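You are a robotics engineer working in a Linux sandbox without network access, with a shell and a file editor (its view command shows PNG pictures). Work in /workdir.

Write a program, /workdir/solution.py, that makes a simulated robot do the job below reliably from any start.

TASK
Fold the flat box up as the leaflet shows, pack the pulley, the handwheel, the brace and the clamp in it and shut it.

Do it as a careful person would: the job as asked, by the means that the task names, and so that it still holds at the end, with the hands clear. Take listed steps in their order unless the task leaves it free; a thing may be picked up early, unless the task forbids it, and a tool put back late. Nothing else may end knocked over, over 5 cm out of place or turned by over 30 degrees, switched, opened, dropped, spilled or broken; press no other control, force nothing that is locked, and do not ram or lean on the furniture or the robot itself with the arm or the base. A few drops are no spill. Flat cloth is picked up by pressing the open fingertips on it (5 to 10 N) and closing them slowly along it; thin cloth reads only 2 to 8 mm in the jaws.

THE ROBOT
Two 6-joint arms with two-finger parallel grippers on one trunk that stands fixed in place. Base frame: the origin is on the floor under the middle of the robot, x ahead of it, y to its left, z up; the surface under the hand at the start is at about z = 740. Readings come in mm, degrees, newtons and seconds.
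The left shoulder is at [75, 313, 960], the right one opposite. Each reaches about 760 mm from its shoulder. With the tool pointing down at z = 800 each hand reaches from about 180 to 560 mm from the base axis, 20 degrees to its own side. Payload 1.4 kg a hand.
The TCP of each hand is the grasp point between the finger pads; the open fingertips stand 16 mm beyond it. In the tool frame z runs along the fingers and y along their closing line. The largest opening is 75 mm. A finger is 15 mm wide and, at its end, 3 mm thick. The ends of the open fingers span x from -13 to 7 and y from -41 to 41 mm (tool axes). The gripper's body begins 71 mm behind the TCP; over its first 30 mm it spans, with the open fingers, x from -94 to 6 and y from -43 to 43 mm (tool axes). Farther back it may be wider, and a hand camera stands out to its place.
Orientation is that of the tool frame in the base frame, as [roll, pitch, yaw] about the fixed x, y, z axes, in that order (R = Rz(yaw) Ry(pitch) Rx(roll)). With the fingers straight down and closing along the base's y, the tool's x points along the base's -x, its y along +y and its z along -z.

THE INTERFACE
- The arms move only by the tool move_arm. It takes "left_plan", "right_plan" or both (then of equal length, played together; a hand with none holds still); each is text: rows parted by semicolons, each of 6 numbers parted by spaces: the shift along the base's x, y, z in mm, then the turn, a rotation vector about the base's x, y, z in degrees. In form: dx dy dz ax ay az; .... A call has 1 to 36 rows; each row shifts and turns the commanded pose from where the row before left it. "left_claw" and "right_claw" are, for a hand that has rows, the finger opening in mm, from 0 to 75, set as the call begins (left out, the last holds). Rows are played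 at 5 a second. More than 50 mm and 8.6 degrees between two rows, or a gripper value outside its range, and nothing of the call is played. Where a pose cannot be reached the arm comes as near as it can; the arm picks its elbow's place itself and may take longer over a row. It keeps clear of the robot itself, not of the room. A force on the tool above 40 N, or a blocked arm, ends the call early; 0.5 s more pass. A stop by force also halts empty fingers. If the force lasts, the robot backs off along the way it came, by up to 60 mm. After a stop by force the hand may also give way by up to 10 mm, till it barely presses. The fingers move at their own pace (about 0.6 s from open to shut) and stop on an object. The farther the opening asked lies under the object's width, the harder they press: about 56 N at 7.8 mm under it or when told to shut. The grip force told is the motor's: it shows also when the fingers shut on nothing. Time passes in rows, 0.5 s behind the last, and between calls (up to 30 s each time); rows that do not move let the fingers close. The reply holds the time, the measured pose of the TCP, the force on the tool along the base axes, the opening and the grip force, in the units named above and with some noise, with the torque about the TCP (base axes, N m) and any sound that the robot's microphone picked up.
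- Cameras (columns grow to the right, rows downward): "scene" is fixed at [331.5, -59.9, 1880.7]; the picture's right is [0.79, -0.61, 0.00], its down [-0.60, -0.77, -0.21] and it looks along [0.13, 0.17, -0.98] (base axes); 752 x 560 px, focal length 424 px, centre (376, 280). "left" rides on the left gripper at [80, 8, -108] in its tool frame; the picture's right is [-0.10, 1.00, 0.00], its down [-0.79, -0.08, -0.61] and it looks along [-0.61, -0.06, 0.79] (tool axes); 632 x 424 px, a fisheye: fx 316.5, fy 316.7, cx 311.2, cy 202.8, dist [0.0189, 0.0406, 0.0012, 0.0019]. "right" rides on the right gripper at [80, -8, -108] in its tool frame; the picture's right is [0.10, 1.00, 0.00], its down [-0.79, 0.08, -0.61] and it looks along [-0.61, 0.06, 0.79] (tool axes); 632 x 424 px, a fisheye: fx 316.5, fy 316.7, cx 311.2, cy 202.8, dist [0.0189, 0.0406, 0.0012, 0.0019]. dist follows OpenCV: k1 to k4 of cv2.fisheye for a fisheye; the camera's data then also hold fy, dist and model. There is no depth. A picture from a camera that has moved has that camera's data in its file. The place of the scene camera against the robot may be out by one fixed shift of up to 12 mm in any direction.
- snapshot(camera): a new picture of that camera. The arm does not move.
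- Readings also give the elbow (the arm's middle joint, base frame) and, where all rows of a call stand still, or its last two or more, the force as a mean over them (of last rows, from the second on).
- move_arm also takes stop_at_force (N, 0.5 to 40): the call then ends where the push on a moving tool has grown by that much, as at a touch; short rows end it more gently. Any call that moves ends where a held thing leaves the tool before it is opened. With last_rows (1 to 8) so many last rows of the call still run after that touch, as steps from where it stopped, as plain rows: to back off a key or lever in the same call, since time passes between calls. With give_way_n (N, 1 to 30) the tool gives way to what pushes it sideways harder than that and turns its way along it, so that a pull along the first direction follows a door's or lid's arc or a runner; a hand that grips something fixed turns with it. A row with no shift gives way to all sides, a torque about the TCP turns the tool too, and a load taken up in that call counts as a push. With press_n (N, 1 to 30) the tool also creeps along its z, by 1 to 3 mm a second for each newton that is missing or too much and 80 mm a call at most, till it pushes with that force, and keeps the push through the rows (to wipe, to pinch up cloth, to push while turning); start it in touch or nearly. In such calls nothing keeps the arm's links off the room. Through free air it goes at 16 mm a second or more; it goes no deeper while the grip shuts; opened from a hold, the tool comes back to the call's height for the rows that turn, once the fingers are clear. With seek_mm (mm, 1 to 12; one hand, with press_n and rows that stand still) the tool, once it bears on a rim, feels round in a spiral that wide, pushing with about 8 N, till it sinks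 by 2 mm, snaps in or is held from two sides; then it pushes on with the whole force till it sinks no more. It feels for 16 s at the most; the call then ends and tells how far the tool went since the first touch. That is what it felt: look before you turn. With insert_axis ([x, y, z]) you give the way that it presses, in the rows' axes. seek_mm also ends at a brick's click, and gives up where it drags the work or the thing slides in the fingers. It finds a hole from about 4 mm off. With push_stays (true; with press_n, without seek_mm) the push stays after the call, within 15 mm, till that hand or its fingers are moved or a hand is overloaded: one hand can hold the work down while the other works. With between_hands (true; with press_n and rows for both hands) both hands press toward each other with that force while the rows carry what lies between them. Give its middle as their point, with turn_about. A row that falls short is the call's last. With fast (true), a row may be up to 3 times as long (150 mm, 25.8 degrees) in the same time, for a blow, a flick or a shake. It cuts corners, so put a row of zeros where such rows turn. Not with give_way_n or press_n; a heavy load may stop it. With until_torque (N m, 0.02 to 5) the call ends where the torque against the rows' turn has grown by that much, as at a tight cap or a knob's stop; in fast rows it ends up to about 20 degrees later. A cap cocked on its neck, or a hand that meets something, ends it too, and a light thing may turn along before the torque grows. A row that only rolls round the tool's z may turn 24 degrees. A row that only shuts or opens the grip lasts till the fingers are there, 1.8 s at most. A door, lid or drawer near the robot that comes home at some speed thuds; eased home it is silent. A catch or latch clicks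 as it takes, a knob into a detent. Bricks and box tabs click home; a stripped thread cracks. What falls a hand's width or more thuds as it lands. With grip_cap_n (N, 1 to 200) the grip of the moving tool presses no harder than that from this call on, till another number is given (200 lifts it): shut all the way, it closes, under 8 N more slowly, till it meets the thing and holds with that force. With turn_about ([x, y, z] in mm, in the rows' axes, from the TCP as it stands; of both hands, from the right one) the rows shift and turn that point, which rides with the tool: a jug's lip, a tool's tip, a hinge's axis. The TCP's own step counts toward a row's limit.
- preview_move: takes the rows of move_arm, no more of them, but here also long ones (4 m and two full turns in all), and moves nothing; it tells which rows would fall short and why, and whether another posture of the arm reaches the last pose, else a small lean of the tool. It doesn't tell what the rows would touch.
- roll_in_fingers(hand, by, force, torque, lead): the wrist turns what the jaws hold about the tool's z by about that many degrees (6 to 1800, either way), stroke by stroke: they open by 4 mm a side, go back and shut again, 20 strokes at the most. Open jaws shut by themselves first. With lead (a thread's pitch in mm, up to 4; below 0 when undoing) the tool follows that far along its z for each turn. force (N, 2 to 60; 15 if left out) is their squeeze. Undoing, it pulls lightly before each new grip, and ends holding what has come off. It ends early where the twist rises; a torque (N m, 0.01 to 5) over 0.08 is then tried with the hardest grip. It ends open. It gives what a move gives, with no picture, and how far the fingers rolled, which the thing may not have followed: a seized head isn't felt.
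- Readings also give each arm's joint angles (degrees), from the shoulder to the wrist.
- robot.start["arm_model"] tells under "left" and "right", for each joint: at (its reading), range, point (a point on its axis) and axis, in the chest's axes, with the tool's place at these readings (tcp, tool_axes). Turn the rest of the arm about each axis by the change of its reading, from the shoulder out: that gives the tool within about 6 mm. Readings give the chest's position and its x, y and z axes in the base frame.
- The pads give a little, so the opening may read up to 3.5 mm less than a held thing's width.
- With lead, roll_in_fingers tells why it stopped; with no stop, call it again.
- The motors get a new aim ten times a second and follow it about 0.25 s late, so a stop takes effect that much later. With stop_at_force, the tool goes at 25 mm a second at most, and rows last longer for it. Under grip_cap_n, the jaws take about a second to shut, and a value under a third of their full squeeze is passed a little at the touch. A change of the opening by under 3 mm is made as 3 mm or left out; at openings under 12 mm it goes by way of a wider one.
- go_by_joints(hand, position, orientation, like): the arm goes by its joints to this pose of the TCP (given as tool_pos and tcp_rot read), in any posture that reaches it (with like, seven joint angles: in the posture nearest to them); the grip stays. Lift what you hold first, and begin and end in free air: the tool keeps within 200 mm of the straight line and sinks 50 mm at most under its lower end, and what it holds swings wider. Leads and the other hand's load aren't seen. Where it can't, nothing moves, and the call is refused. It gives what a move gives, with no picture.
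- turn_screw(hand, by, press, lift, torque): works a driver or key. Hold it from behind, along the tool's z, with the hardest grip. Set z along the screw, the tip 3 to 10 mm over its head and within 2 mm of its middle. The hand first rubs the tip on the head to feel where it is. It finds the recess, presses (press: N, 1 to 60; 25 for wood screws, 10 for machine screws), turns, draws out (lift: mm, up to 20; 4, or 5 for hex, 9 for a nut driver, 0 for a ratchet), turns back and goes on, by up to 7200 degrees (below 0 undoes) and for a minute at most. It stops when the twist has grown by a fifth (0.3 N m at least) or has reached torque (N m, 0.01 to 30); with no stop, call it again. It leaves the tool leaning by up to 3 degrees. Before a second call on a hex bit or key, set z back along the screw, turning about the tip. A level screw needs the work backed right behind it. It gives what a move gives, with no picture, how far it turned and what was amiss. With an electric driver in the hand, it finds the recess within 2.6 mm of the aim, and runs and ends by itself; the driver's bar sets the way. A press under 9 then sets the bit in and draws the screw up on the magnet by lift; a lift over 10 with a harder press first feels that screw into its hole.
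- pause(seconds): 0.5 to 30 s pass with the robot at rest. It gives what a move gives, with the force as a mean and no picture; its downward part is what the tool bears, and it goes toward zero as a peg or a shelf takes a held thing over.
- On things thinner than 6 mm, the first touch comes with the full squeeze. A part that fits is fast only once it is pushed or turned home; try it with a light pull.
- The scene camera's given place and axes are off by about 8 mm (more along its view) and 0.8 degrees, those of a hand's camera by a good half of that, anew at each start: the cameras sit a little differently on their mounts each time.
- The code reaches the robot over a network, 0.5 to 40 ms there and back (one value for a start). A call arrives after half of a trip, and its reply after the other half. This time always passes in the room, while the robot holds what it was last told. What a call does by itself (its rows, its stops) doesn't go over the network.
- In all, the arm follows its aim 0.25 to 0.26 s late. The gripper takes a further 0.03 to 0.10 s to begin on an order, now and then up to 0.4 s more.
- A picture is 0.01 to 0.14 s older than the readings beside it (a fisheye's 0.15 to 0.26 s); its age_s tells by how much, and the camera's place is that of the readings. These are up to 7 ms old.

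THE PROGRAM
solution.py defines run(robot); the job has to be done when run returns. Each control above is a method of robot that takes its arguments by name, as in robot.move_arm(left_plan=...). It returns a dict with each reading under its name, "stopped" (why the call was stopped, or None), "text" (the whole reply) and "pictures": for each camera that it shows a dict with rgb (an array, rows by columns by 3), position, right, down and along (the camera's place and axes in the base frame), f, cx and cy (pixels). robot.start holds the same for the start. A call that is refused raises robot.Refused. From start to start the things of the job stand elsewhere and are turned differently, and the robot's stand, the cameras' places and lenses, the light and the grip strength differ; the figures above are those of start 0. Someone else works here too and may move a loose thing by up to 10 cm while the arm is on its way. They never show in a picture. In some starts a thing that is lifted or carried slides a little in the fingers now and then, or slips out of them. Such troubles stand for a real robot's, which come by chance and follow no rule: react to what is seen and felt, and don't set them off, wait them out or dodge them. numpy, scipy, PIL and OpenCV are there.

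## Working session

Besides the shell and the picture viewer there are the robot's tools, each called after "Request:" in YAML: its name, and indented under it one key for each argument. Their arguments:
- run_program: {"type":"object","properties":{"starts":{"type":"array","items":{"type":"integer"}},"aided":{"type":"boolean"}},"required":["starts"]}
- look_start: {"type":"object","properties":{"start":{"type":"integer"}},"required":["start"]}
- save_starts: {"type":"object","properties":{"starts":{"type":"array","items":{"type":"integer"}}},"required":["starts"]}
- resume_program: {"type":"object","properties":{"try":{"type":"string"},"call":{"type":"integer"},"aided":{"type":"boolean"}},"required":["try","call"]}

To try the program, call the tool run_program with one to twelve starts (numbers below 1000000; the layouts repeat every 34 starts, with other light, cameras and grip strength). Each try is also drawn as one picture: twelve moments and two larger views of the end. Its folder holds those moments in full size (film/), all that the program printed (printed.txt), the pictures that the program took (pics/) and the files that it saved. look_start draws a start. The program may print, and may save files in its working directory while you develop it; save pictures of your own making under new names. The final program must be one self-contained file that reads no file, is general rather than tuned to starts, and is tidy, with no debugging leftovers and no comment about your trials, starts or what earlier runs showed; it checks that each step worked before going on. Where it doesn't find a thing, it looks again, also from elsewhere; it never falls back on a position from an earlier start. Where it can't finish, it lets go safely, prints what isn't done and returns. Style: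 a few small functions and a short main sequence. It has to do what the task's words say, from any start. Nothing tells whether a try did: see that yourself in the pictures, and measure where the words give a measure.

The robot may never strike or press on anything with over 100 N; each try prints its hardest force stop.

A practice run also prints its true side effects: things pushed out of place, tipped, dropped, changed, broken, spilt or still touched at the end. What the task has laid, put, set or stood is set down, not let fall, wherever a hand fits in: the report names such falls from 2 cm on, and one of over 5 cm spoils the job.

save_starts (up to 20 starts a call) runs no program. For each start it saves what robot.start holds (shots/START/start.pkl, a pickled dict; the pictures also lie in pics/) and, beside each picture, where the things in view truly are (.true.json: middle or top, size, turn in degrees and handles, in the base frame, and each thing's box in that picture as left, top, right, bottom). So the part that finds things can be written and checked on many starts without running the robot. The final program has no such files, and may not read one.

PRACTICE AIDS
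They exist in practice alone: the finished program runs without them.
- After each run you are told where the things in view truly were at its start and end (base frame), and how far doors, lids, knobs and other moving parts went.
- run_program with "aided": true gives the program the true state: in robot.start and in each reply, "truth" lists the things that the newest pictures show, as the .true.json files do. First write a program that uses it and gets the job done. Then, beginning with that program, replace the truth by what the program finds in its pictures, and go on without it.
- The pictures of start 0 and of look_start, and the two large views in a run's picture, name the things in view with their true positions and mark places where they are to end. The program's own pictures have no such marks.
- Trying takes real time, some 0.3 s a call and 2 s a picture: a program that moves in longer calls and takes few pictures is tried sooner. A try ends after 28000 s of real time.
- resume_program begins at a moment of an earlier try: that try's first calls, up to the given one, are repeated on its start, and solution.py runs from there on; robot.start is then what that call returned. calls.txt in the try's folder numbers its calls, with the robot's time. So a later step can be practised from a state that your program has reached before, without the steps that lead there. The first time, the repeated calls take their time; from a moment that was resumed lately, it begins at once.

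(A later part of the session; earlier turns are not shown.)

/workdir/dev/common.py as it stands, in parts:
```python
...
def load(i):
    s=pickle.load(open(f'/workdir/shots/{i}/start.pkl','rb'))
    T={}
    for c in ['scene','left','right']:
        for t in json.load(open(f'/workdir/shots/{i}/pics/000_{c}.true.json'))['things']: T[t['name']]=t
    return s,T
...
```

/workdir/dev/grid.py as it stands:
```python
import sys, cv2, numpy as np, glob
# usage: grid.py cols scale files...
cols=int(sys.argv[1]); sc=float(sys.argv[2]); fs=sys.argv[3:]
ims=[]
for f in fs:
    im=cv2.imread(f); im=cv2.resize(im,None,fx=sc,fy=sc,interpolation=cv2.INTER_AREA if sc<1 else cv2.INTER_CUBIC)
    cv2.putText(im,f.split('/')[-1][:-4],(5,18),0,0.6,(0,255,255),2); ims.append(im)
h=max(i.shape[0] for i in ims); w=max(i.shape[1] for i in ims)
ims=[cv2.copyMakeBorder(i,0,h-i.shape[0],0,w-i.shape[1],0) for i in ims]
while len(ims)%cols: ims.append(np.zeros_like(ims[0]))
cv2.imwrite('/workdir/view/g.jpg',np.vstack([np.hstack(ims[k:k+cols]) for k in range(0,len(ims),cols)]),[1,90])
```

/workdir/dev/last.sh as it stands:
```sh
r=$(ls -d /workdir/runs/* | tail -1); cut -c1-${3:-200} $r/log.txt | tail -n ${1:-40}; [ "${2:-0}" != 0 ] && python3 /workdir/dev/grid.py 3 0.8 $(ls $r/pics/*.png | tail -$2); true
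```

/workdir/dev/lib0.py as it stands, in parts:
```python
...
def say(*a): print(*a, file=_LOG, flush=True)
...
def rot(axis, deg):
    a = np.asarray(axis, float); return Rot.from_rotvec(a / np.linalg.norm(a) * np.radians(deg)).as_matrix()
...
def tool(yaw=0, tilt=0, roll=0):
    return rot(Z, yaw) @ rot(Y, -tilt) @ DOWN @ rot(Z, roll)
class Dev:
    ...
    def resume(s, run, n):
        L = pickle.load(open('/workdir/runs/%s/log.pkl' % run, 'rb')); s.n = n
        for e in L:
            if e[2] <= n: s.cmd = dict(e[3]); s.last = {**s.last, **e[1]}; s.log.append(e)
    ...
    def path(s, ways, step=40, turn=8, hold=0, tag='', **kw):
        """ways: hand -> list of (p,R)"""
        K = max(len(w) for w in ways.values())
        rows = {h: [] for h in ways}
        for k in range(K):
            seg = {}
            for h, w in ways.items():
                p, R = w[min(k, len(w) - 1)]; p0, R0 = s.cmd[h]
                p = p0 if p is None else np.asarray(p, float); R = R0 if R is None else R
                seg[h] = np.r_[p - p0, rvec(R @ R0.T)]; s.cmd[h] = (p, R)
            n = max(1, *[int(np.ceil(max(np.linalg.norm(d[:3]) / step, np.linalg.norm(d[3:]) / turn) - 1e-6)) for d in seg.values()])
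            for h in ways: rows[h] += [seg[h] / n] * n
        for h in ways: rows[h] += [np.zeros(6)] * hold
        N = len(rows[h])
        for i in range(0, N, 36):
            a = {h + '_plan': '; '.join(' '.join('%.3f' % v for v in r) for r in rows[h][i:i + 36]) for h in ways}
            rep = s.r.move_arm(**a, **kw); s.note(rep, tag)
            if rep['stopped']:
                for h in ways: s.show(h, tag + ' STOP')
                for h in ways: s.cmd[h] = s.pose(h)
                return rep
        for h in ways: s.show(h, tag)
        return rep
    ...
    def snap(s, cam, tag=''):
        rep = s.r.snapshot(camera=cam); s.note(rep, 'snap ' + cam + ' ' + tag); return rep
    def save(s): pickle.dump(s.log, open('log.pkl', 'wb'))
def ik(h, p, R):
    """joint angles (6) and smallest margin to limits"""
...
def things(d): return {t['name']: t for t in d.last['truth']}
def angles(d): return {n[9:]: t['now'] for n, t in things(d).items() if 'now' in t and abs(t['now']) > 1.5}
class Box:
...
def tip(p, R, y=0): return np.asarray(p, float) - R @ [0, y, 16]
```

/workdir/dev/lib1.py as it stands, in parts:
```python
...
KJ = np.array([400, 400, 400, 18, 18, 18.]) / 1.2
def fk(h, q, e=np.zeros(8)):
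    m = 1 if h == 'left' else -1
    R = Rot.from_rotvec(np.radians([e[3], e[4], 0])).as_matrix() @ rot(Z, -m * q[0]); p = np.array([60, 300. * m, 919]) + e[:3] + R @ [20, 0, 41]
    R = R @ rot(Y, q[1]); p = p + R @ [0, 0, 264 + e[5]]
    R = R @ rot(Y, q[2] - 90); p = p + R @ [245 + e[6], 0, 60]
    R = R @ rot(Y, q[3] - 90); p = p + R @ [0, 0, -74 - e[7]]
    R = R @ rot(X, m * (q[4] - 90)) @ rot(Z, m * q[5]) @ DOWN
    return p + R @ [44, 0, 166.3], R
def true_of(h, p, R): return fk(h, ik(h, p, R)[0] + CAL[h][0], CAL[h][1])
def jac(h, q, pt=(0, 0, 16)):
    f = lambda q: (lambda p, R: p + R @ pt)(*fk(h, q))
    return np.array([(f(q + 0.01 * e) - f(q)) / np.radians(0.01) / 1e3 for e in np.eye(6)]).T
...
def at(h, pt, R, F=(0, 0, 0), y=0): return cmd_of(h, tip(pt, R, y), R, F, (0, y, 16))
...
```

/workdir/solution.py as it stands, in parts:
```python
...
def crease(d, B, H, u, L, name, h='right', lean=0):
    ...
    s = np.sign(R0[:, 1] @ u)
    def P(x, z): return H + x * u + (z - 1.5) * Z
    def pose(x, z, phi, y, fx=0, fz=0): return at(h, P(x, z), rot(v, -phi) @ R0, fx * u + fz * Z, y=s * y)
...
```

View /workdir/view/t0.jpg

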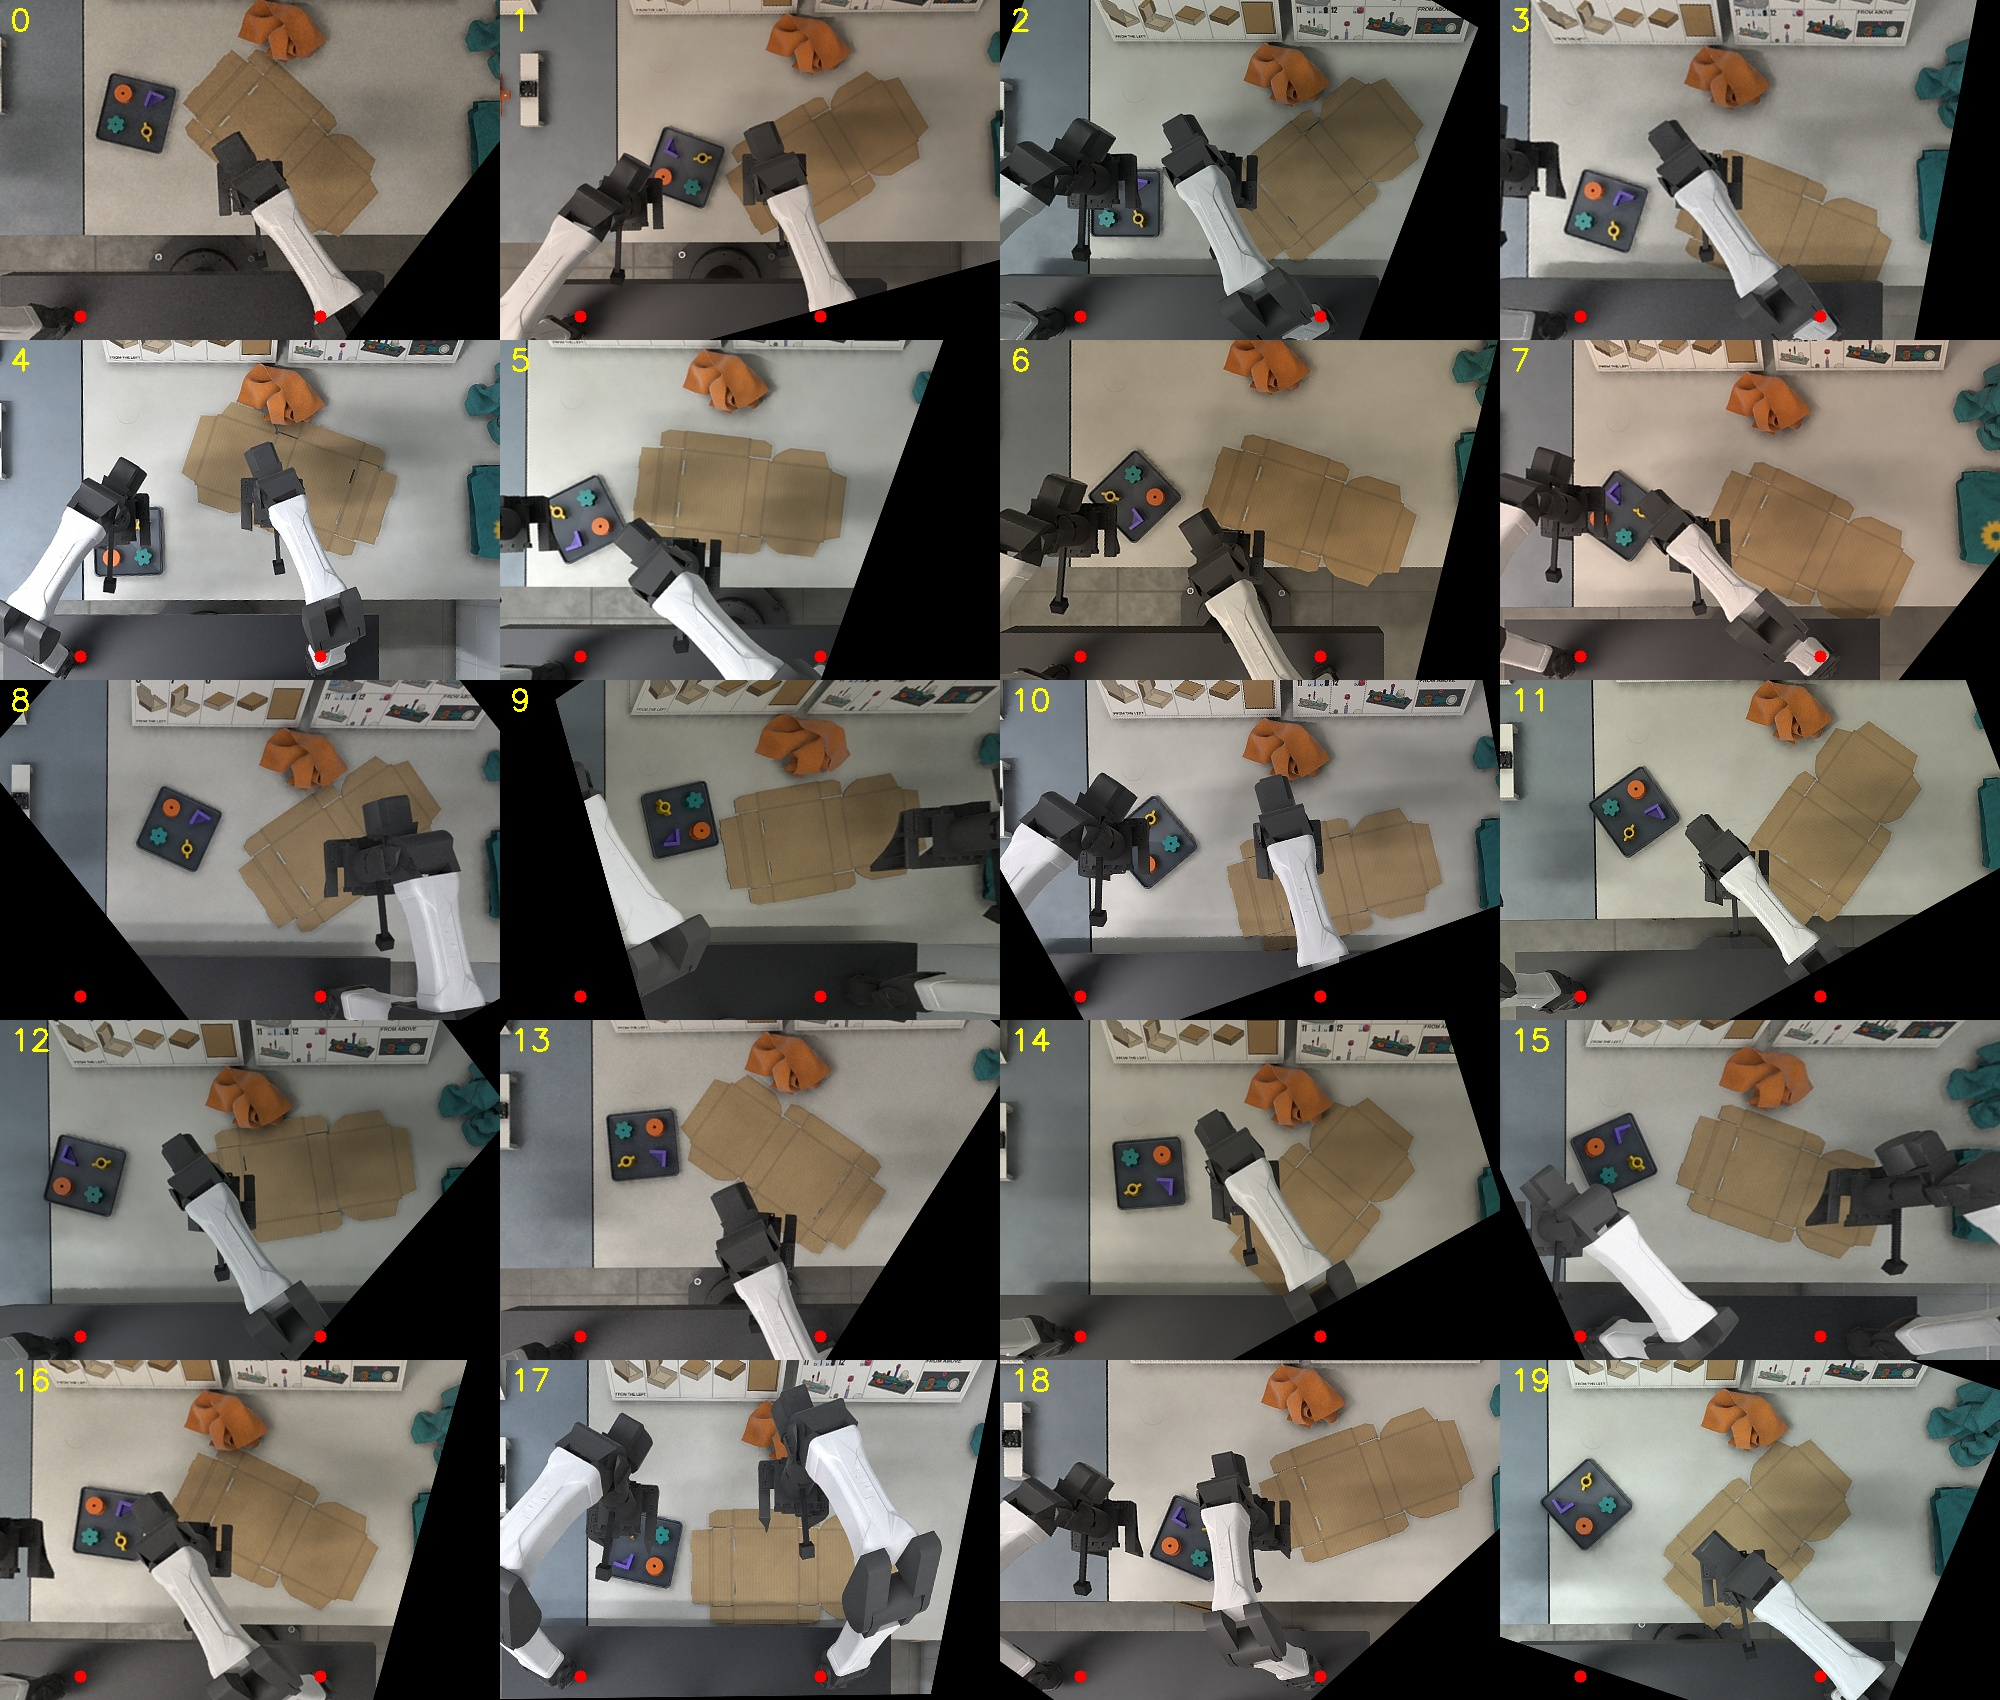

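```bash
cd /workdir; cat > dev/t.py <<'E'
import os; os.chdir('/tmp')
exec(open('/workdir/dev/lib0.py').read()); exec(open('/workdir/dev/lib1.py').read())
import sys; sys.path.insert(0,'/workdir/dev')
from common import load
for i in range(34):
    s,T=load(i); t=T['order tray']; a=np.radians(t['yaw']+np.array([45,135,225,315])); C=np.array(t['centre'][:2])+120*np.c_[np.cos(a),np.sin(a)]
    k=C[:,1].argmin(); b=T.get('flat box')
    print(i,'tray',t['centre'][:2],t['yaw'],'corner',C[k].round(), 'box', b and (b['centre'][:2],(b['yaw']+90+180)%360-180))
def mt(h,H,u,L):
    v=np.cross(Z,u); yaw=np.degrees(np.arctan2(u[1],u[0])); best=(-99,)
    for k in (90,-90):
      for lean in (0,-15,15,-30,30):
        R0=rot(u,lean)@tool(yaw+k); m=-99
        for phi in range(-10,65,5):
            R=rot(v,-phi)@R0; e=np.radians(90+phi); P=H+(L-12)*(np.cos(e)*u+np.sin(e)*Z)
            c,C=tip(P,R),R
            q=ik(h,c,C)[0]; q2=q+np.degrees(jac(h,q).T@np.array(-10*Z-4*u)/KJ); c,C=fk(h,q2)
            if ik(h,c,C)[1]<3 or abs(q2[3])>85: break
            m=phi
        if m>best[0]+4: best=(m,k,lean)
    return best
for x in (230,260,290,320):
    print(x,[(y,mt('right',np.array([x,y,741.]),-X,45)) for y in range(-550,1,70)])
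E
python3 dev/t.py
```

```text
Traceback (most recent call last):
  File "/workdir/dev/t.py", line 6, in <module>
    s,T=load(i); t=T['order tray']; a=np.radians(t['yaw']+np.array([45,135,225,315])); C=np.array(t['centre'][:2])+120*np.c_[np.cos(a),np.sin(a)]
                   ~^^^^^^^^^^^^^^
KeyError: 'order tray'
```

```bash
cd /workdir; sed -i "s/s,T=load(i); t=T\['order tray'\];/s,T=load(i); t=T.get('order tray',{'yaw':0,'centre':[0,999,0]});/" dev/t.py; python3 dev/t.py
```

```text
0 tray [0, 999] 0 corner [-85. 914.] box ([519.0, -166.0], -132.0)
1 tray [439.0, 56.0] -110.0 corner [490. -53.] box ([436.0, -255.0], -59.0)
2 tray [335.0, 186.0] 180.0 corner [420. 101.] box ([381.0, -256.0], -50.0)
3 tray [324.0, 233.0] 163.0 corner [380. 127.] box ([305.0, -141.0], -111.0)
4 tray [341.0, 167.0] -88.0 corner [259.  79.] box ([480.0, -304.0], 71.0)
5 tray [412.0, 289.0] 27.0 corner [375. 175.] box ([483.0, -30.0], -96.0)
6 tray [472.0, 165.0] 44.0 corner [470.  45.] box ([456.0, -202.0], -108.0)
7 tray [423.0, 202.0] -126.0 corner [442.  83.] box ([379.0, -200.0], -115.0)
8 tray [0, 999] 0 corner [-85. 914.] box ([408.0, -309.0], -55.0)
9 tray [0, 999] 0 corner [-85. 914.] box ([413.0, -262.0], -80.0)
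10 tray [431.0, 124.0] -50.0 corner [421.   4.] box ([324.0, -263.0], -77.0)
11 tray [512.0, 178.0] 125.0 corner [491.  60.] box ([421.0, -280.0], -36.0)
12 tray [0, 999] 0 corner [-85. 914.] box ([458.0, -187.0], -82.0)
13 tray [0, 999] 0 corner [-85. 914.] box ([467.0, -256.0], 54.0)
14 tray [0, 999] 0 corner [-85. 914.] box ([355.0, -257.0], -40.0)
15 tray [0, 999] 0 corner [-85. 914.] box ([469.0, -153.0], -109.0)
16 tray [445.0, 225.0] 172.0 corner [517. 129.] box ([467.0, -121.0], -116.0)
17 tray [368.0, 138.0] -12.0 corner [433.  37.] box ([327.0, -168.0], -89.0)
18 tray [401.0, 12.0] -113.0 corner [446. -99.] box ([517.0, -354.0], -71.0)
19 tray [0, 999] 0 corner [-85. 914.] box ([372.0, -102.0], -45.0)
20 tray [540.0, 163.0] -114.0 corner [583.  51.] box ([472.0, -234.0], -68.0)
21 tray [369.0, 135.0] -152.0 corner [334.  20.] box ([365.0, -169.0], -69.0)
22 tray [318.0, 85.0] -176.0 corner [239.  -6.] box ([325.0, -260.0], -104.0)
23 tray [380.0, 246.0] 13.0 corner [316. 144.] box ([378.0, -113.0], -52.0)
24 tray [0, 999] 0 corner [-85. 914.] box ([478.0, -169.0], -110.0)
25 tray [0, 999] 0 corner [-85. 914.] box ([354.0, -128.0], -53.0)
26 tray [0, 999] 0 corner [-85. 914.] box ([503.0, -153.0], -46.0)
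27 tray [0, 999] 0 corner [-85. 914.] box ([369.0, -207.0], -108.0)
28 tray [460.0, 180.0] 134.0 corner [458.  60.] box ([358.0, -179.0], -122.0)
29 tray [0, 999] 0 corner [-85. 914.] box ([499.0, -370.0], 85.0)
30 tray [495.0, 173.0] 40.0 corner [485.  53.] box ([486.0, -251.0], -87.0)
31 tray [373.0, 227.0] -9.0 corner [444. 130.] box ([379.0, -100.0], -108.0)
32 tray [420.0, 193.0] 51.0 corner [433.  74.] box ([429.0, -92.0], 19.0)
33 tray [293.0, 135.0] -167.0 corner [229.  33.] box ([465.0, -278.0], -83.0)
230 [(-550, (60, 90, 30)), (-480, (60, 90, 15)), (-410, (60, 90, 0)), (-340, (60, 90, 0)), (-270, (60, 90, 0)), (-200, (60, 90, 0)), (-130, (60, 90, -30)), (-60, (60, -90, -15))]
260 [(-550, (60, 90, 30)), (-480, (60, 90, 30)), (-410, (60, 90, 15)), (-340, (60, 90, 0)), (-270, (60, 90, 0)), (-200, (60, 90, 0)), (-130, (60, 90, -30)), (-60, (60, -90, -30))]
290 [(-550, (55, 90, 30)), (-480, (60, -90, 30)), (-410, (60, -90, 30)), (-340, (55, 90, 15)), (-270, (55, 90, 0)), (-200, (60, 90, -30)), (-130, (60, 90, -30)), (-60, (55, -90, -30))]
320 [(-550, (50, 90, 30)), (-480, (55, -90, 30)), (-410, (55, -90, 30)), (-340, (50, -90, 15)), (-270, (50, 90, -15)), (-200, (55, 90, -30)), (-130, (55, 90, -30)), (-60, (50, -90, -30))]
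```

```bash
cd /workdir; cat > dev/lib2.py <<'E'
def show(s, h, tag=''):
    p, R = true_of(h, *s.pose(h)); B = s.B; t = B.R.T @ (p + R @ [0, 0, 16] - B.c)
    extra = [l.strip()[:150] for l in s.last['text'].split('\n') if 'reach' in l or 'sound' in l.lower() or 'heard' in l or 'click' in l]
    A = angles(s); ch = {k: v for k, v in A.items() if abs(v - s.A.get(k, 0)) > 1}; s.A.update(ch)
    say(s.n, tag, h[0], 'tip', t.round().astype(int), 'F', np.round(-B.R.T @ s.last[h + '_contact_force']).astype(int), 'w', s.last[h + '_gripper_width'], 'g', round(s.last[h + '_grip_force']), (s.last['stopped'] or '')[:80], extra or '', ch or '')
Dev.show = show; Dev.A = {}
def look(d):
    d.snap('scene'); d.B = Box(d); say('   box', d.B.c[:2], round(d.B.yaw, 1), 'tilt', things(d)['flat box']['tilt']); return d.B
def transit(d, h, pose, claw=None, z=900, tag='transit'):
    p0, R0 = d.cmd[h]; p1, R1 = pose
    up = lambda p: np.array([p[0], p[1], max(p[2], z)])
    q0, q1 = ik(h, up(p0), R0)[0], ik(h, up(p1), R1)[0]
    n = int(np.abs(q1 - q0).max() / 6) + 1
    way = [(up(p0), R0)] + [fk(h, q0 + (q1 - q0) * k / n) for k in range(1, n)] + [(up(p1), R1), pose]
    kw = {h + '_claw': claw, 'grip_cap_n': 200} if claw is not None else {}
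    d.path({h: way}, step=48, turn=8.4, tag=tag, **kw)
def home(d, h):
    m = 1 if h == 'left' else -1
    transit(d, h, (np.array([250, 480. * m, 1000]), tool(20 * m)), tag='home')
def margin(h, poses): return min(ik(h, *p)[1] for p in poses)
def mv(d, h, poses, claw=None, **k):
    if claw is not None: k[h + '_claw'] = claw
    return d.path({h: poses}, **k)
def drag(d, B, goal):
    R = tool(0); a = B(0, 40, 3); b = a + np.r_[goal - B.c[:2], 0]; e = (b - a) / np.linalg.norm(b - a)
    transit(d, 'right', at('right', a + 15 * Z, R), 75)
    mv(d, 'right', [at('right', a, R), at('right', a, R, -9 * Z)], step=6, hold=1, tag='press')
    mv(d, 'right', [at('right', p, R, -9 * Z + 5 * e) for p in (a, (a + b) / 2, b)] + [at('right', b, R, -9 * Z)], step=12, hold=1, tag='drag')
    mv(d, 'right', [at('right', b, R), at('right', b + 40 * Z, R)], step=12, tag='lift')
def crease(d, B, H, u, L, name, h='right', F=22, last=178):
    v = np.cross(Z, u); yaw = np.degrees(np.arctan2(u[1], u[0])); a = L + 5 - 75; r = L - 12
    def P(x, z): return H + x * u + (z - 1.5) * Z
    def pose(x, z, phi, y, fx=0, fz=0): return at(h, P(x, z), rot(v, -phi) @ R0, fx * u + fz * Z, y=s * y)
    def arc(th, r, off=0): e = np.radians(th); return r * np.cos(e) + off * np.sin(e), 1.5 + r * np.sin(e) - off * np.cos(e)
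    opts = []
    for lean in (0, -10, 10, -20, 20, -30, 30):
        for k in (90, -90):
            R0 = rot(u, lean) @ tool(yaw + k); s = np.sign(R0[:, 1] @ u)
            m = margin(h, [pose(a, 3, -3.5, -37.5, 0, -F), pose(a, 3, 25, -30, 0, -F), pose(L, 3, -10, 22), pose(*arc(135, r), 45, 0, -4, -10)])
            opts.append((min(m, 5) - abs(lean) / 30 + m / 1e3, m, lean, k, R0, s))
    _, m, lean, k, R0, s = max(opts, key=lambda o: o[0]); say(name, 'margin', round(m), 'lean', lean, k)
    go = lambda poses, claw=None, tag='', **k: mv(d, h, poses, claw, tag=name + ' ' + tag, **k)
    transit(d, h, pose(a, 40, -3.5, -37.5), 75)
    go([pose(a, 8, -3.5, -37.5), pose(a, 3, -3.5, -37.5)] + [pose(a, 3, -3.5, -37.5, 0, -F * k / 3) for k in (1, 2, 3)], tag='pin', step=8, hold=1)
    w0 = 68
    go([pose(a, 3, -3.5, -w0 / 2, 0, -F)], w0 - 22, 'pinch', hold=7, grip_cap_n=11)
    go([pose(a, 3, phi, -(w0 - (phi + 3.5) ** 2 / 70) / 2, -2, -F) for phi in np.linspace(-3.5, 25, 6)[1:]], tag='lift', turn=2.5, hold=1)
    go([pose(a, 3, 25, -37.5, 0, -F)], 75, 'open', hold=0)
    go([pose(a, 3, 25, -37.5), pose(a, 12, 10, -37.5)], tag='unpin', step=8)
    ex = L * np.cos(np.radians(25))
    go([pose(ex + 8, 30, -10, 22), pose(ex + 6, 3.5, -10, 22)], 44, 'straddle', hold=1, grip_cap_n=200)
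    go([pose(ex - 10, 7.5, -10, 0)], 26, 'close', hold=1)
    go([pose(ex - 10, 7.5, -10, 0)], 0, 'close', grip_cap_n=20, hold=6)
    go([pose(ex - 13, 13, -10, 0)], tag='rise', step=2, hold=2)
    go([pose(*arc(80, r), -10, 0)], tag='rise', step=2, hold=3)
    go([pose(*arc(th, r), th - 90, 0, 0, -3) for th in range(85, 136, 10)], 0, 'turn', grip_cap_n=200, turn=5, hold=1)
    go([pose(*arc(135, r), 45, 0, -4, -10)], tag='load', step=5)
    go([pose(*arc(137, r, 1.5), 42, 12, -4, -11)], 24, 'open', hold=1)
    go([pose(*arc(th, r, 1.5), phi, 12, fx, fz) for th, phi, fx, fz in ((145, 30, -4, -12), (155, 18, -3, -13), (167, 8, -2, -15), (178, 2, 0, -20))], tag='flat', step=6, turn=5, hold=2)
    go([pose(*arc(th, r, 1.5), 2, 12, fx, fz) for th, fx, fz in ((160, -2, -12), (140, -3, -7), (120, -2, -3), (100, 0, 0), (80, 0, 0))], tag='release', step=10)
    go([pose(6, 80, 0, 0)], tag='up', hold=1)
E
cat > dev/e8.py <<'E'
def run(robot):
    d = Dev(robot); d.B = Box(d)
    home(d, 'left'); B = look(d)
    drag(d, B, np.array([385., -150])); home(d, 'right'); B = look(d)
    crease(d, B, B(-96.5, 0, 1.5) - 1.5 * Z, -B.R[:, 0], 48.2, 'far'); home(d, 'right'); B = look(d)
    crease(d, B, B(96.5, 0, 0), B.R[:, 0], 48.2, 'near'); home(d, 'right'); B = look(d)
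    d.save()
E
cat > dev/mk.sh <<'E'
cd /workdir; cat dev/lib0.py dev/lib1.py dev/lib2.py "$@" > solution.py
E
sed -i 's/^    def P(x, z): return H + x \* u + (z - 1.5) \* Z/    def P(x, z): return H + x * u + (z - 1.5) * Z/' dev/lib2.py; sh dev/mk.sh dev/e8.py
```

```text
(no output)
```

Request:
run_program:
  starts: [5]
  aided: true

```text
start 5: the program ran to its end; ended at 88 s after 46 calls; force stops 0; side effects: none; picture: runs/023_start5/film.png
truly, at the start (base frame, mm): flat box middle [483.0, -30.0, 741.0], turned 174.0 degrees; pulley middle [395.0, 237.0, 753.0], turned 27.0 degrees; flat box inside top [483.0, -31.0, 743.0], turned 174.0 degrees; handwheel middle [465.0, 272.0, 753.0], turned 37.0 degrees; brace middle [360.0, 306.0, 753.0], turned 19.0 degrees; clamp middle [429.0, 342.0, 753.0], turned 52.0 degrees; order tray middle [412.0, 289.0, 745.0], turned 27.0 degrees; flat box right side middle [363.0, -16.0, 741.0], turned to 0.0 degrees (shut 90.0, open 0.0); flat box right back ear middle [351.0, -123.0, 741.0], turned to 0.0 degrees (shut 90.0, open 0.0); flat box right front ear middle [375.0, 93.0, 741.0], turned to -0.0 degrees (shut 90.0, open 0.0); flat box right lid wing middle [349.0, -230.0, 741.0], turned to 0.0 degrees (shut 90.0, open 0.0); flat box inner wall middle [501.0, 132.0, 741.0], turned to 0.0 degrees (shut 90.0, open 0.0); flat box back wall middle [471.0, -137.0, 741.0], turned to -0.0 degrees (shut 90.0, open 0.0); flat box wall top middle [498.0, 105.0, 741.0], turned to -0.0 degrees (shut 90.0, open 0.0); flat box front wall middle [495.0, 78.0, 741.0], turned to -0.0 degrees (shut 90.0, open 0.0); flat box lid middle [459.0, -240.0, 741.0], turned to 0.0 degrees (shut 90.0, open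 0.0)
truly, at the end (base frame, mm): flat box middle [483.0, -30.0, 741.0], turned 174.0 degrees; pulley middle [395.0, 237.0, 753.0], turned 27.0 degrees; flat box inside top [483.0, -31.0, 743.0], turned 174.0 degrees; handwheel middle [465.0, 272.0, 753.0], turned 37.0 degrees; brace middle [360.0, 306.0, 753.0], turned 19.0 degrees; clamp middle [429.0, 342.0, 753.0], turned 52.0 degrees; order tray middle [412.0, 289.0, 745.0], turned 27.0 degrees; flat box lid flap middle [448.0, -338.0, 741.0], turned to 0.0 degrees (shut 90.0, open 0.0)
truly, parts that move: flat box right side turns from 90 (shut) to 0 (open) degrees: 0 at the start, 0 to 0 on the way, 0 at the end; flat box right back ear turns from 90 (shut) to 0 (open) degrees: 0 at the start, 0 to 0 on the way, 0 at the end; flat box right front ear turns from 90 (shut) to 0 (open) degrees: -0 at the start, -0 to -0 on the way, -0 at the end; flat box right lid wing turns from 90 (shut) to 0 (open) degrees: 0 at the start, 0 to 0 on the way, 0 at the end; flat box inner wall turns from 90 (shut) to 0 (open) degrees: 0 at the start, 0 to 0 on the way, 0 at the end; flat box back wall turns from 90 (shut) to 0 (open) degrees: -0 at the start, -0 to -0 on the way, -0 at the end; flat box wall top turns from 90 (shut) to 0 (open) degrees: -0 at the start, -0 to -0 on the way, -0 at the end; flat box front wall turns from 90 (shut) to 0 (open) degrees: -0 at the start, -0 to -0 on the way, -0 at the end
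```

```bash
cd /workdir; sh dev/last.sh 70 | sed 's/  */ /g'
```

```text
1 home l tip [ 287 -480 242] F [ 1 1 -1] w 74.9 g 0 
 box [483. -29.6] 173.8 tilt 0
3 transit r tip [ 72 20 165] F [-3 -2 0] w 74.9 g 0 ['right hand out of reach, approached as far as the arm can: row 10 (row 10: joint 4 at its end (1 is at the shoulder); short by 18.0 mm and 1.0 
4 press r tip [ 68 19 142] F [0 1 0] w 74.9 g 0 
5 drag r tip [150 150 144] F [0 2 0] w 74.9 g 0 
6 lift r tip [156 150 187] F [1 0 2] w 74.9 g 0 
7 home r tip [157 150 259] F [-2 -1 1] w 74.9 g 0 ['right hand out of reach, approached as far as the arm can: row 3 (row 3: joint 4 at its end (1 is at the shoulder); short by 26.0 mm and 0.0 degre
 box [483. -30.] 174.0 tilt 0
far margin -2 lean 10 90
9 transit r tip [147 147 258] F [-3 -1 1] w 74.9 g 0 ['right hand out of reach, approached as far as the arm can: row 2 (row 2: joint 4 at its end (1 is at the shoulder); short by 22.0 mm and 5.0 de
10 far pin r tip [133 142 209] F [ 2 1 -1] w 74.9 g 0 
11 far pinch r tip [135 141 209] F [ 0 1 -1] w 47.9 g 0 
12 far lift r tip [127 115 209] F [ 2 1 -1] w 45.0 g 0 
13 far open r tip [109 112 218] F [-2 -1 0] w 74.9 g 0 
14 far unpin r tip [102 119 249] F [ 0 1 -1] w 74.9 g 0 
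15 far straddle r tip [158 157 249] F [ 2 1 -2] w 43.9 g 0 ['right hand out of reach, approached as far as the arm can: row 3 (row 3: joint 4 at its end (1 is at the shoulder); short by 11.0 mm and 
16 far close r tip [157 159 249] F [ 2 1 -1] w 25.9 g 0 
17 far close r tip [157 159 249] F [0 0 1] w 0.0 g 9 
18 far rise r tip [157 159 250] F [-1 0 1] w 0.0 g 9 ['right hand out of reach, approached as far as the arm can: row 3 (row 3: joint 4 at its end (1 is at the shoulder); short by 4.0 mm and 0.0 de
19 far rise r tip [160 158 253] F [-2 -2 2] w 0.0 g 9 ['right hand out of reach, approached as far as the arm can: row 3 (row 3: joint 4 at its end (1 is at the shoulder); short by 4.0 mm and 0.0 de
20 far turn r tip [111 105 248] F [2 3 0] w 0.0 g 9 
21 far load r tip [134 114 223] F [ 1 2 -1] w 0.0 g 9 
22 far open r tip [147 116 214] F [ 1 -1 1] w 24.1 g 0 
23 far flat r tip [147 115 213] F [-2 -1 1] w 24.1 g 0 
24 far release r tip [123 131 258] F [ 2 3 -1] w 24.1 g 0 
25 far up r tip [130 142 285] F [-1 -1 3] w 24.1 g 0 ['right hand out of reach, approached as far as the arm can: row 1 (row 1: joint 4 at its end (1 is at the shoulder); short by 8.0 mm and 1.0 deg
26 home r tip [130 142 287] F [-1 -1 1] w 24.1 g 0 ['right hand out of reach, approached as far as the arm can: row 1 (row 1: joint 4 at its end (1 is at the shoulder); short by 38.0 mm and 0.0 degr
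 box [483. -30.] 174.0 tilt 0
near margin -8 lean -30 90
28 transit r tip [ 27 -21 235] F [ 5 4 -1] w 74.9 g 0 ['right hand out of reach, approached as far as the arm can: row 11 (row 11: joint 4 at its end (1 is at the shoulder); short by 12.0 mm and 2.0
29 near pin r tip [ 58 22 161] F [-2 -2 1] w 74.9 g 0 
30 near pinch r tip [ 54 22 161] F [-3 -1 0] w 47.2 g 0 
31 near lift r tip [ 44 20 165] F [-8 -6 2] w 47.2 g 0 ['right hand out of reach, approached as far as the arm can: row 2 (row 2: joint 4 at its end (1 is at the shoulder); short by 6.0 mm and 1.0 
32 near open r tip [ 61 23 167] F [1 1 1] w 74.9 g 0 
33 near unpin r tip [ 61 -11 203] F [-1 0 2] w 74.9 g 0 
34 near straddle r tip [ 75 -11 198] F [ 0 0 -1] w 43.9 g 0 
35 near close r tip [ 80 -11 198] F [2 2 0] w 25.9 g 0 
36 near close r tip [ 80 -10 197] F [0 1 0] w 0.0 g 13 
37 near rise r tip [ 77 -11 204] F [-1 -2 0] w 0.0 g 13 
38 near rise r tip [ 51 -11 229] F [-1 -1 1] w 0.0 g 14 
39 near turn r tip [ 33 -7 216] F [ 6 4 -2] w 0.0 g 13 ['right hand out of reach, approached as far as the arm can: row 8 (row 8: joint 4 at its end (1 is at the shoulder); short by 5.0 mm and 4.0 
40 near load r tip [ 22 -3 202] F [ 7 7 -2] w 0.0 g 13 
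41 near open r tip [ 12 -2 193] F [ 7 5 -2] w 24.1 g 0 
42 near flat r tip [ 26 25 175] F [2 2 0] w 24.1 g 0 
43 near release r tip [ 61 -8 241] F [ 4 4 -1] w 24.1 g 0 
44 near up r tip [ 72 -7 283] F [0 0 2] w 24.1 g 0 
45 home r tip [ 90 372 418] F [-1 3 3] w 24.1 g 0 ['right hand out of reach, approached as far as the arm can: row 22 (row 22: joint 4 at its end (1 is at the shoulder); short by 23.0 mm and 4.0 de
 box [483. -30.] 174.0 tilt 0
```

```bash
cd /workdir; python3 - <<'E'
s=open('dev/lib0.py').read()
s=s.replace("""            if rep['stopped']:""","""            if rep['stopped'] or 'out of reach' in rep['text']:""")
open('dev/lib0.py','w').write(s)
s=open('dev/lib2.py').read()
a=s.index('def transit'); b=s.index('def home')
s=s[:a]+'''LO = np.array([-148, -88, 16, -88, 2, -118]) + 3; HI = np.array([173, 118, 175, 88, 178, 118]) - 3
def transit(d, h, pose, claw=None, z=860, tag='transit'):
    def rise(p, R): return [np.clip(ik(h, p + k * max(z - p[2], 0) * Z, R)[0], LO, HI) for k in (1 / 3, 2 / 3, 1)] if p[2] < z else [np.clip(ik(h, p, R)[0], LO, HI)]
    a, b = rise(*d.cmd[h]), rise(*pose)[::-1]
    n = int(np.abs(b[0] - a[-1]).max() / 6) + 1
    way = [fk(h, q) for q in a + [a[-1] + (b[0] - a[-1]) * k / n for k in range(1, n)] + b] + [pose]
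    kw = {h + '_claw': claw, 'grip_cap_n': 200} if claw is not None else {}
    d.path({h: way}, step=48, turn=8.4, tag=tag, **kw)
'''+s[b:]
s=s.replace("np.array([250, 480. * m, 1000]), tool(20 * m)","np.array([250, 500. * m, 940]), tool(30 * m)")
open('dev/lib2.py','w').write(s)
E
cat > dev/t.py <<'E'
import os; os.chdir('/tmp')
for f in ('lib0','lib1','lib2'): exec(open('/workdir/dev/%s.py'%f).read())
print(ik('right',np.array([250,-500,940.]),tool(-30)), ik('right',np.array([250,-480,1000.]),tool(-20)))
for r in (250,300,350,400,450,500,550):
    print(r,[round(ik('right',np.array([60+r,-300,z]),tool(0))[0][3]) for z in (756,800,850,900,950)],[round(ik('right',np.array([60+r,-300,z]),tool(0,0,90))[0][3]) for z in (756,800,850,900,950)])
E
python3 dev/t.py; sh dev/mk.sh dev/e8.py
```

```text
(array([-44.2,  10.7, 102. ,  67.3,  90. , -14.2]), np.float64(20.67641453759201)) (array([-40.1,   6.7,  92.9,  80.4,  90. , -20.1]), np.float64(7.639597447844565))
250 [24, 34, 46, 57, 69] [20, 31, 44, 57, 69]
300 [30, 39, 49, 60, 71] [25, 35, 46, 58, 69]
350 [37, 45, 54, 65, 75] [31, 40, 50, 61, 71]
400 [46, 53, 62, 72, 83] [39, 46, 56, 66, 76]
450 [57, 64, 73, 86, 102] [47, 54, 63, 73, 85]
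500 [80, 85, 90, 95, 100] [59, 66, 76, 92, 102]
550 [80, 84, 89, 94, 98] [80, 85, 90, 95, 100]
```

Request:
run_program:
  starts: [5]
  aided: true

```text
start 5: the program ran to its end; ended at 109 s after 46 calls; force stops 1, the hardest at 40 N; side effects: none; picture: runs/024_start5/film.png
truly, at the start (base frame, mm): flat box middle [483.0, -30.0, 741.0], turned 174.0 degrees; pulley middle [395.0, 237.0, 753.0], turned 27.0 degrees; flat box inside top [483.0, -31.0, 743.0], turned 174.0 degrees; handwheel middle [465.0, 272.0, 753.0], turned 37.0 degrees; brace middle [360.0, 306.0, 753.0], turned 19.0 degrees; clamp middle [429.0, 342.0, 753.0], turned 52.0 degrees; order tray middle [412.0, 289.0, 745.0], turned 27.0 degrees; flat box right side middle [363.0, -16.0, 741.0], turned to 0.0 degrees (shut 90.0, open 0.0); flat box right back ear middle [351.0, -123.0, 741.0], turned to 0.0 degrees (shut 90.0, open 0.0); flat box right front ear middle [375.0, 93.0, 741.0], turned to -0.0 degrees (shut 90.0, open 0.0); flat box right lid wing middle [349.0, -230.0, 741.0], turned to 0.0 degrees (shut 90.0, open 0.0); flat box inner wall middle [501.0, 132.0, 741.0], turned to 0.0 degrees (shut 90.0, open 0.0); flat box back wall middle [471.0, -137.0, 741.0], turned to -0.0 degrees (shut 90.0, open 0.0); flat box wall top middle [498.0, 105.0, 741.0], turned to -0.0 degrees (shut 90.0, open 0.0); flat box front wall middle [495.0, 78.0, 741.0], turned to -0.0 degrees (shut 90.0, open 0.0); flat box lid middle [459.0, -240.0, 741.0], turned to 0.0 degrees (shut 90.0, open 0.0)
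truly, at the end (base frame, mm): flat box middle [383.0, -131.0, 741.0], turned 175.0 degrees; pulley middle [395.0, 237.0, 753.0], turned 27.0 degrees; flat box inside top [383.0, -132.0, 743.0], turned 175.0 degrees; handwheel middle [465.0, 272.0, 753.0], turned 37.0 degrees; brace middle [360.0, 306.0, 753.0], turned 19.0 degrees; clamp middle [429.0, 342.0, 753.0], turned 52.0 degrees; flat box lid flap middle [355.0, -439.0, 742.0], turned to 0.0 degrees (shut 90.0, open 0.0); flat box right lid wing middle [253.0, -334.0, 742.0], turned to 0.1 degrees (shut 90.0, open 0.0); flat box lid middle [364.0, -341.0, 742.0], turned to -0.0 degrees (shut 90.0, open 0.0); folded teal t-shirt middle [461.0, -641.0, 771.0], turned -89.0 degrees; folded teal t-shirt middle [470.0, -637.0, 750.0], turned -91.0 degrees; order tray middle [412.0, 289.0, 745.0], turned 27.0 degrees; flat box left lid wing middle [474.0, -354.0, 742.0], turned to 0.2 degrees (shut 90.0, open 0.0); flat box right back ear middle [253.0, -227.0, 742.0], turned to 0.4 degrees (shut 90.0, open 0.0); flat box back wall middle [373.0, -239.0, 742.0], turned to 0.0 degrees (shut 90.0, open 0.0); flat box left back ear middle [493.0, -249.0, 744.0], turned to 0.2 degrees (shut 90.0, open 0.0)
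truly, parts that move: flat box right side turns from 90 (shut) to 0 (open) degrees: 0 at the start, 0 to 0.6 on the way, 0.6 at the end; flat box right back ear turns from 90 (shut) to 0 (open) degrees: 0 at the start, 0 to 0.4 on the way, 0.4 at the end; flat box right front ear turns from 90 (shut) to 0 (open) degrees: -0 at the start, -0 to 0.2 on the way, 0.2 at the end; flat box right lid wing turns from 90 (shut) to 0 (open) degrees: 0 at the start, 0 to 0.1 on the way, 0.1 at the end; flat box inner wall turns from 90 (shut) to 0 (open) degrees: 0 at the start, 0 to 0 on the way, 0 at the end; flat box back wall turns from 90 (shut) to 0 (open) degrees: -0 at the start, -0 to 0.2 on the way, 0 at the end; flat box wall top turns from 90 (shut) to 0 (open) degrees: -0 at the start, -0 to -0 on the way, 0 at the end; flat box front wall turns from 90 (shut) to 0 (open) degrees: -0 at the start, -0 to 0.1 on the way, 0.1 at the end
```

```bash
cd /workdir; sh dev/last.sh 70 | sed 's/  */ /g'
```

```text
1 home l tip [ 290 -499 183] F [-1 -1 0] w 74.9 g 0 
 box [483. -29.6] 173.8 tilt 0
3 transit r tip [-1 40 19] F [0 0 1] w 74.9 g 0 
4 press r tip [-1 41 0] F [-1 0 -6] w 74.9 g 0 
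5 drag r tip [ 83 170 0] F [-3 0 -3] w 74.9 g 0 
6 lift r tip [ 85 170 42] F [-1 -1 1] w 74.9 g 0 
7 home r tip [181 499 179] F [ 2 -1 0] w 74.9 g 0 
 box [ 396. -127.] 174.0 tilt 0
far margin 8 lean 0 -90
9 transit r tip [-112 -1 37] F [-1 0 -1] w 74.9 g 0 
10 far pin r tip [-113 2 -3] F [ -7 -2 -22] w 74.2 g 0 
11 far pinch r tip [-114 1 -4] F [ 1 1 -20] w 64.1 g 7 
12 far lift r tip [-99 2 8] F [ 4 0 -11] w 45.7 g 0 {'left side': 6.6}
13 far open r tip [-113 4 14] F [ 0 1 -13] w 74.2 g 0 
14 far unpin r tip [-111 0 18] F [-5 -2 -1] w 74.9 g 0 
15 far straddle r tip [-125 0 7] F [3 2 0] w 43.9 g 0 
16 far close r tip [-129 0 7] F [ 1 1 -1] w 25.9 g 0 
17 far close r tip [-130 0 6] F [2 1 0] w 0.0 g 13 {'left side': 5.5}
18 far rise r tip [-127 0 11] F [3 2 1] w 0.0 g 13 
19 far rise r tip [-103 1 34] F [4 1 0] w 0.0 g 14 
20 far turn r tip [-64 4 17] F [ 1 -1 -1] w 0.0 g 13 
21 far load r tip [-47 11 1] F [-1 -1 -7] w 0.0 g 13 
22 far open r tip [-54 10 7] F [ 2 -4 -10] w 23.4 g 0 
23 far flat r tip [-44 10 -2] F [ -1 -3 -21] w 23.8 g 0 
24 far release r tip [-94 1 34] F [-4 -1 0] w 24.1 g 0 
25 far up r tip [-104 2 77] F [7 3 1] w 24.1 g 0 
26 home r tip [105 394 178] F [-1 2 1] w 24.1 g 0 
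 box [ 368. -126.] 176.0 tilt 0
near margin 6 lean 0 -90
28 transit r tip [111 0 36] F [-1 -1 -2] w 74.9 g 0 
29 near pin r tip [114 0 -3] F [ -1 0 -20] w 74.9 g 0 
30 near pinch STOP r tip [109 2 -2] F [-1 -1 -1] w 65.9 g 0 stopped in row 4 (right hand): the force on the tool passed its limit at 40 N (t 
31 near lift r tip [105 1 14] F [ -5 -1 -24] w 67.7 g 0 
32 near open r tip [111 -1 16] F [ 3 1 -21] w 73.8 g 0 
33 near unpin r tip [114 -2 16] F [4 1 2] w 74.9 g 0 
34 near straddle r tip [126 -2 5] F [-1 -1 0] w 43.6 g 0 
35 near close r tip [132 -2 4] F [2 2 1] w 25.6 g 0 
36 near close r tip [131 -2 5] F [0 1 0] w 0.0 g 16 
37 near rise r tip [128 -2 10] F [-1 1 1] w 0.0 g 16 
38 near rise r tip [104 -1 34] F [1 2 1] w 0.0 g 16 
39 near turn r tip [68 -3 16] F [-2 -2 0] w 0.0 g 15 
40 near load r tip [53 -8 3] F [ 5 3 -3] w 0.0 g 15 
41 near open r tip [59 -8 9] F [ -2 2 -10] w 23.4 g 0 
42 near flat r tip [49 -7 -1] F [ -1 2 -22] w 23.8 g 0 
43 near release r tip [95 0 33] F [2 1 2] w 24.1 g 0 
44 near up r tip [107 -1 76] F [1 1 1] w 24.1 g 0 
45 home r tip [ 95 387 178] F [-1 0 2] w 24.1 g 0 
 box [ 383. -131.] 175.0 tilt 0
```

```bash
cd /workdir; cat > dev/e9.py <<'E'
def pry(d, B, H, u, L, name, h='right', F=20):
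    v = np.cross(Z, u); yaw = np.degrees(np.arctan2(u[1], u[0]))
    def pose(x, z, phi, y, fx=0, fz=0): return at(h, H + x * u + z * Z, rot(v, -phi) @ R0, fx * u + fz * Z, y=s * y)
    opts = []
    for lean in (0, -10, 10, -20, 20, -30, 30):
        for k in (90, -90):
            R0 = rot(u, lean) @ tool(yaw + k); s = np.sign(R0[:, 1] @ u)
            m = margin(h, [pose(L - 70, 3, -3.5, -37.5, 0, -F), pose(L - 70, 3, 35, -30, 0, -F), pose(L, 3, -10, 22), pose(-20, 25, 45, 0, -4, -10)])
            opts.append((min(m, 5) - abs(lean) / 30 + m / 1e3, m, lean, k, R0, s))
    _, m, lean, k, R0, s = max(opts, key=lambda o: o[0]); say(name, 'margin', round(m), 'lean', lean, k)
    go = lambda poses, claw=None, tag='', **k: mv(d, h, poses, claw, tag=name + ' ' + tag, **k)
    c = L + 4 - 37.5
    transit(d, h, pose(c, 30, -3, 0), 75)
    go([pose(c, 6, -3, 0), pose(c, 1, -3, 0, 0, -6)], tag='land', step=6, hold=1)
    go([pose(c, 1, -3, 0, 0, -6)], 68, tag='close', hold=1)
    w = 68; a = w - L
    go([pose(-a, 3, -3, -w / 2, 0, -F * k) for k in (.5, .75, 1)], tag='pin', step=8)
    last = 0
    for th in (22, 34, 44, 53):
        w -= 3; f = lambda t: a * np.cos(np.arctan2(L * np.sin(t), a + L * np.cos(t))) 
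        t0 = np.radians(last); a = -L * np.cos(t0) + np.sqrt((w + 1.5) ** 2 - (L * np.sin(t0)) ** 2)
        way = [pose(-a, 3, np.degrees(np.arctan2(L * np.sin(t) - 3, a + L * np.cos(t))), -w / 2, 0, -F) for t in np.radians(np.linspace(last, th, 4))]
        go([way[0]] + way, w, tag='lift %d a %.0f' % (th, a), turn=3); last = th
    go([pose(-a, 3, 30, -37.5, 0, -F)], 75, 'open')
    go([pose(-a, 3, 30, -37.5), pose(-a, 20, 10, -37.5), pose(-a, 60, 0, -37.5)], tag='unpin', step=10)
def run(robot):
    d = Dev(robot); d.resume('024_start5', 8); d.B = B = Box(d)
    for H, u, L, name in (((-96.5, 30), (-1, 0), 48.2, 'far'), ((96.5, 30), (1, 0), 48.2, 'near'), ((-93.5, 227), (-1, 0), 38.3, 'farwing'), ((93.5, 227), (1, 0), 38.3, 'nearwing'), ((0, 290), (0, 1), 39.2, 'flap')):
        pry(d, B, B(*H, 0), B.R @ [*u, 0], L, name); d.B = B = Box(d)
    d.save()
E
sh dev/mk.sh dev/e9.py
```

```text
(no output)
```

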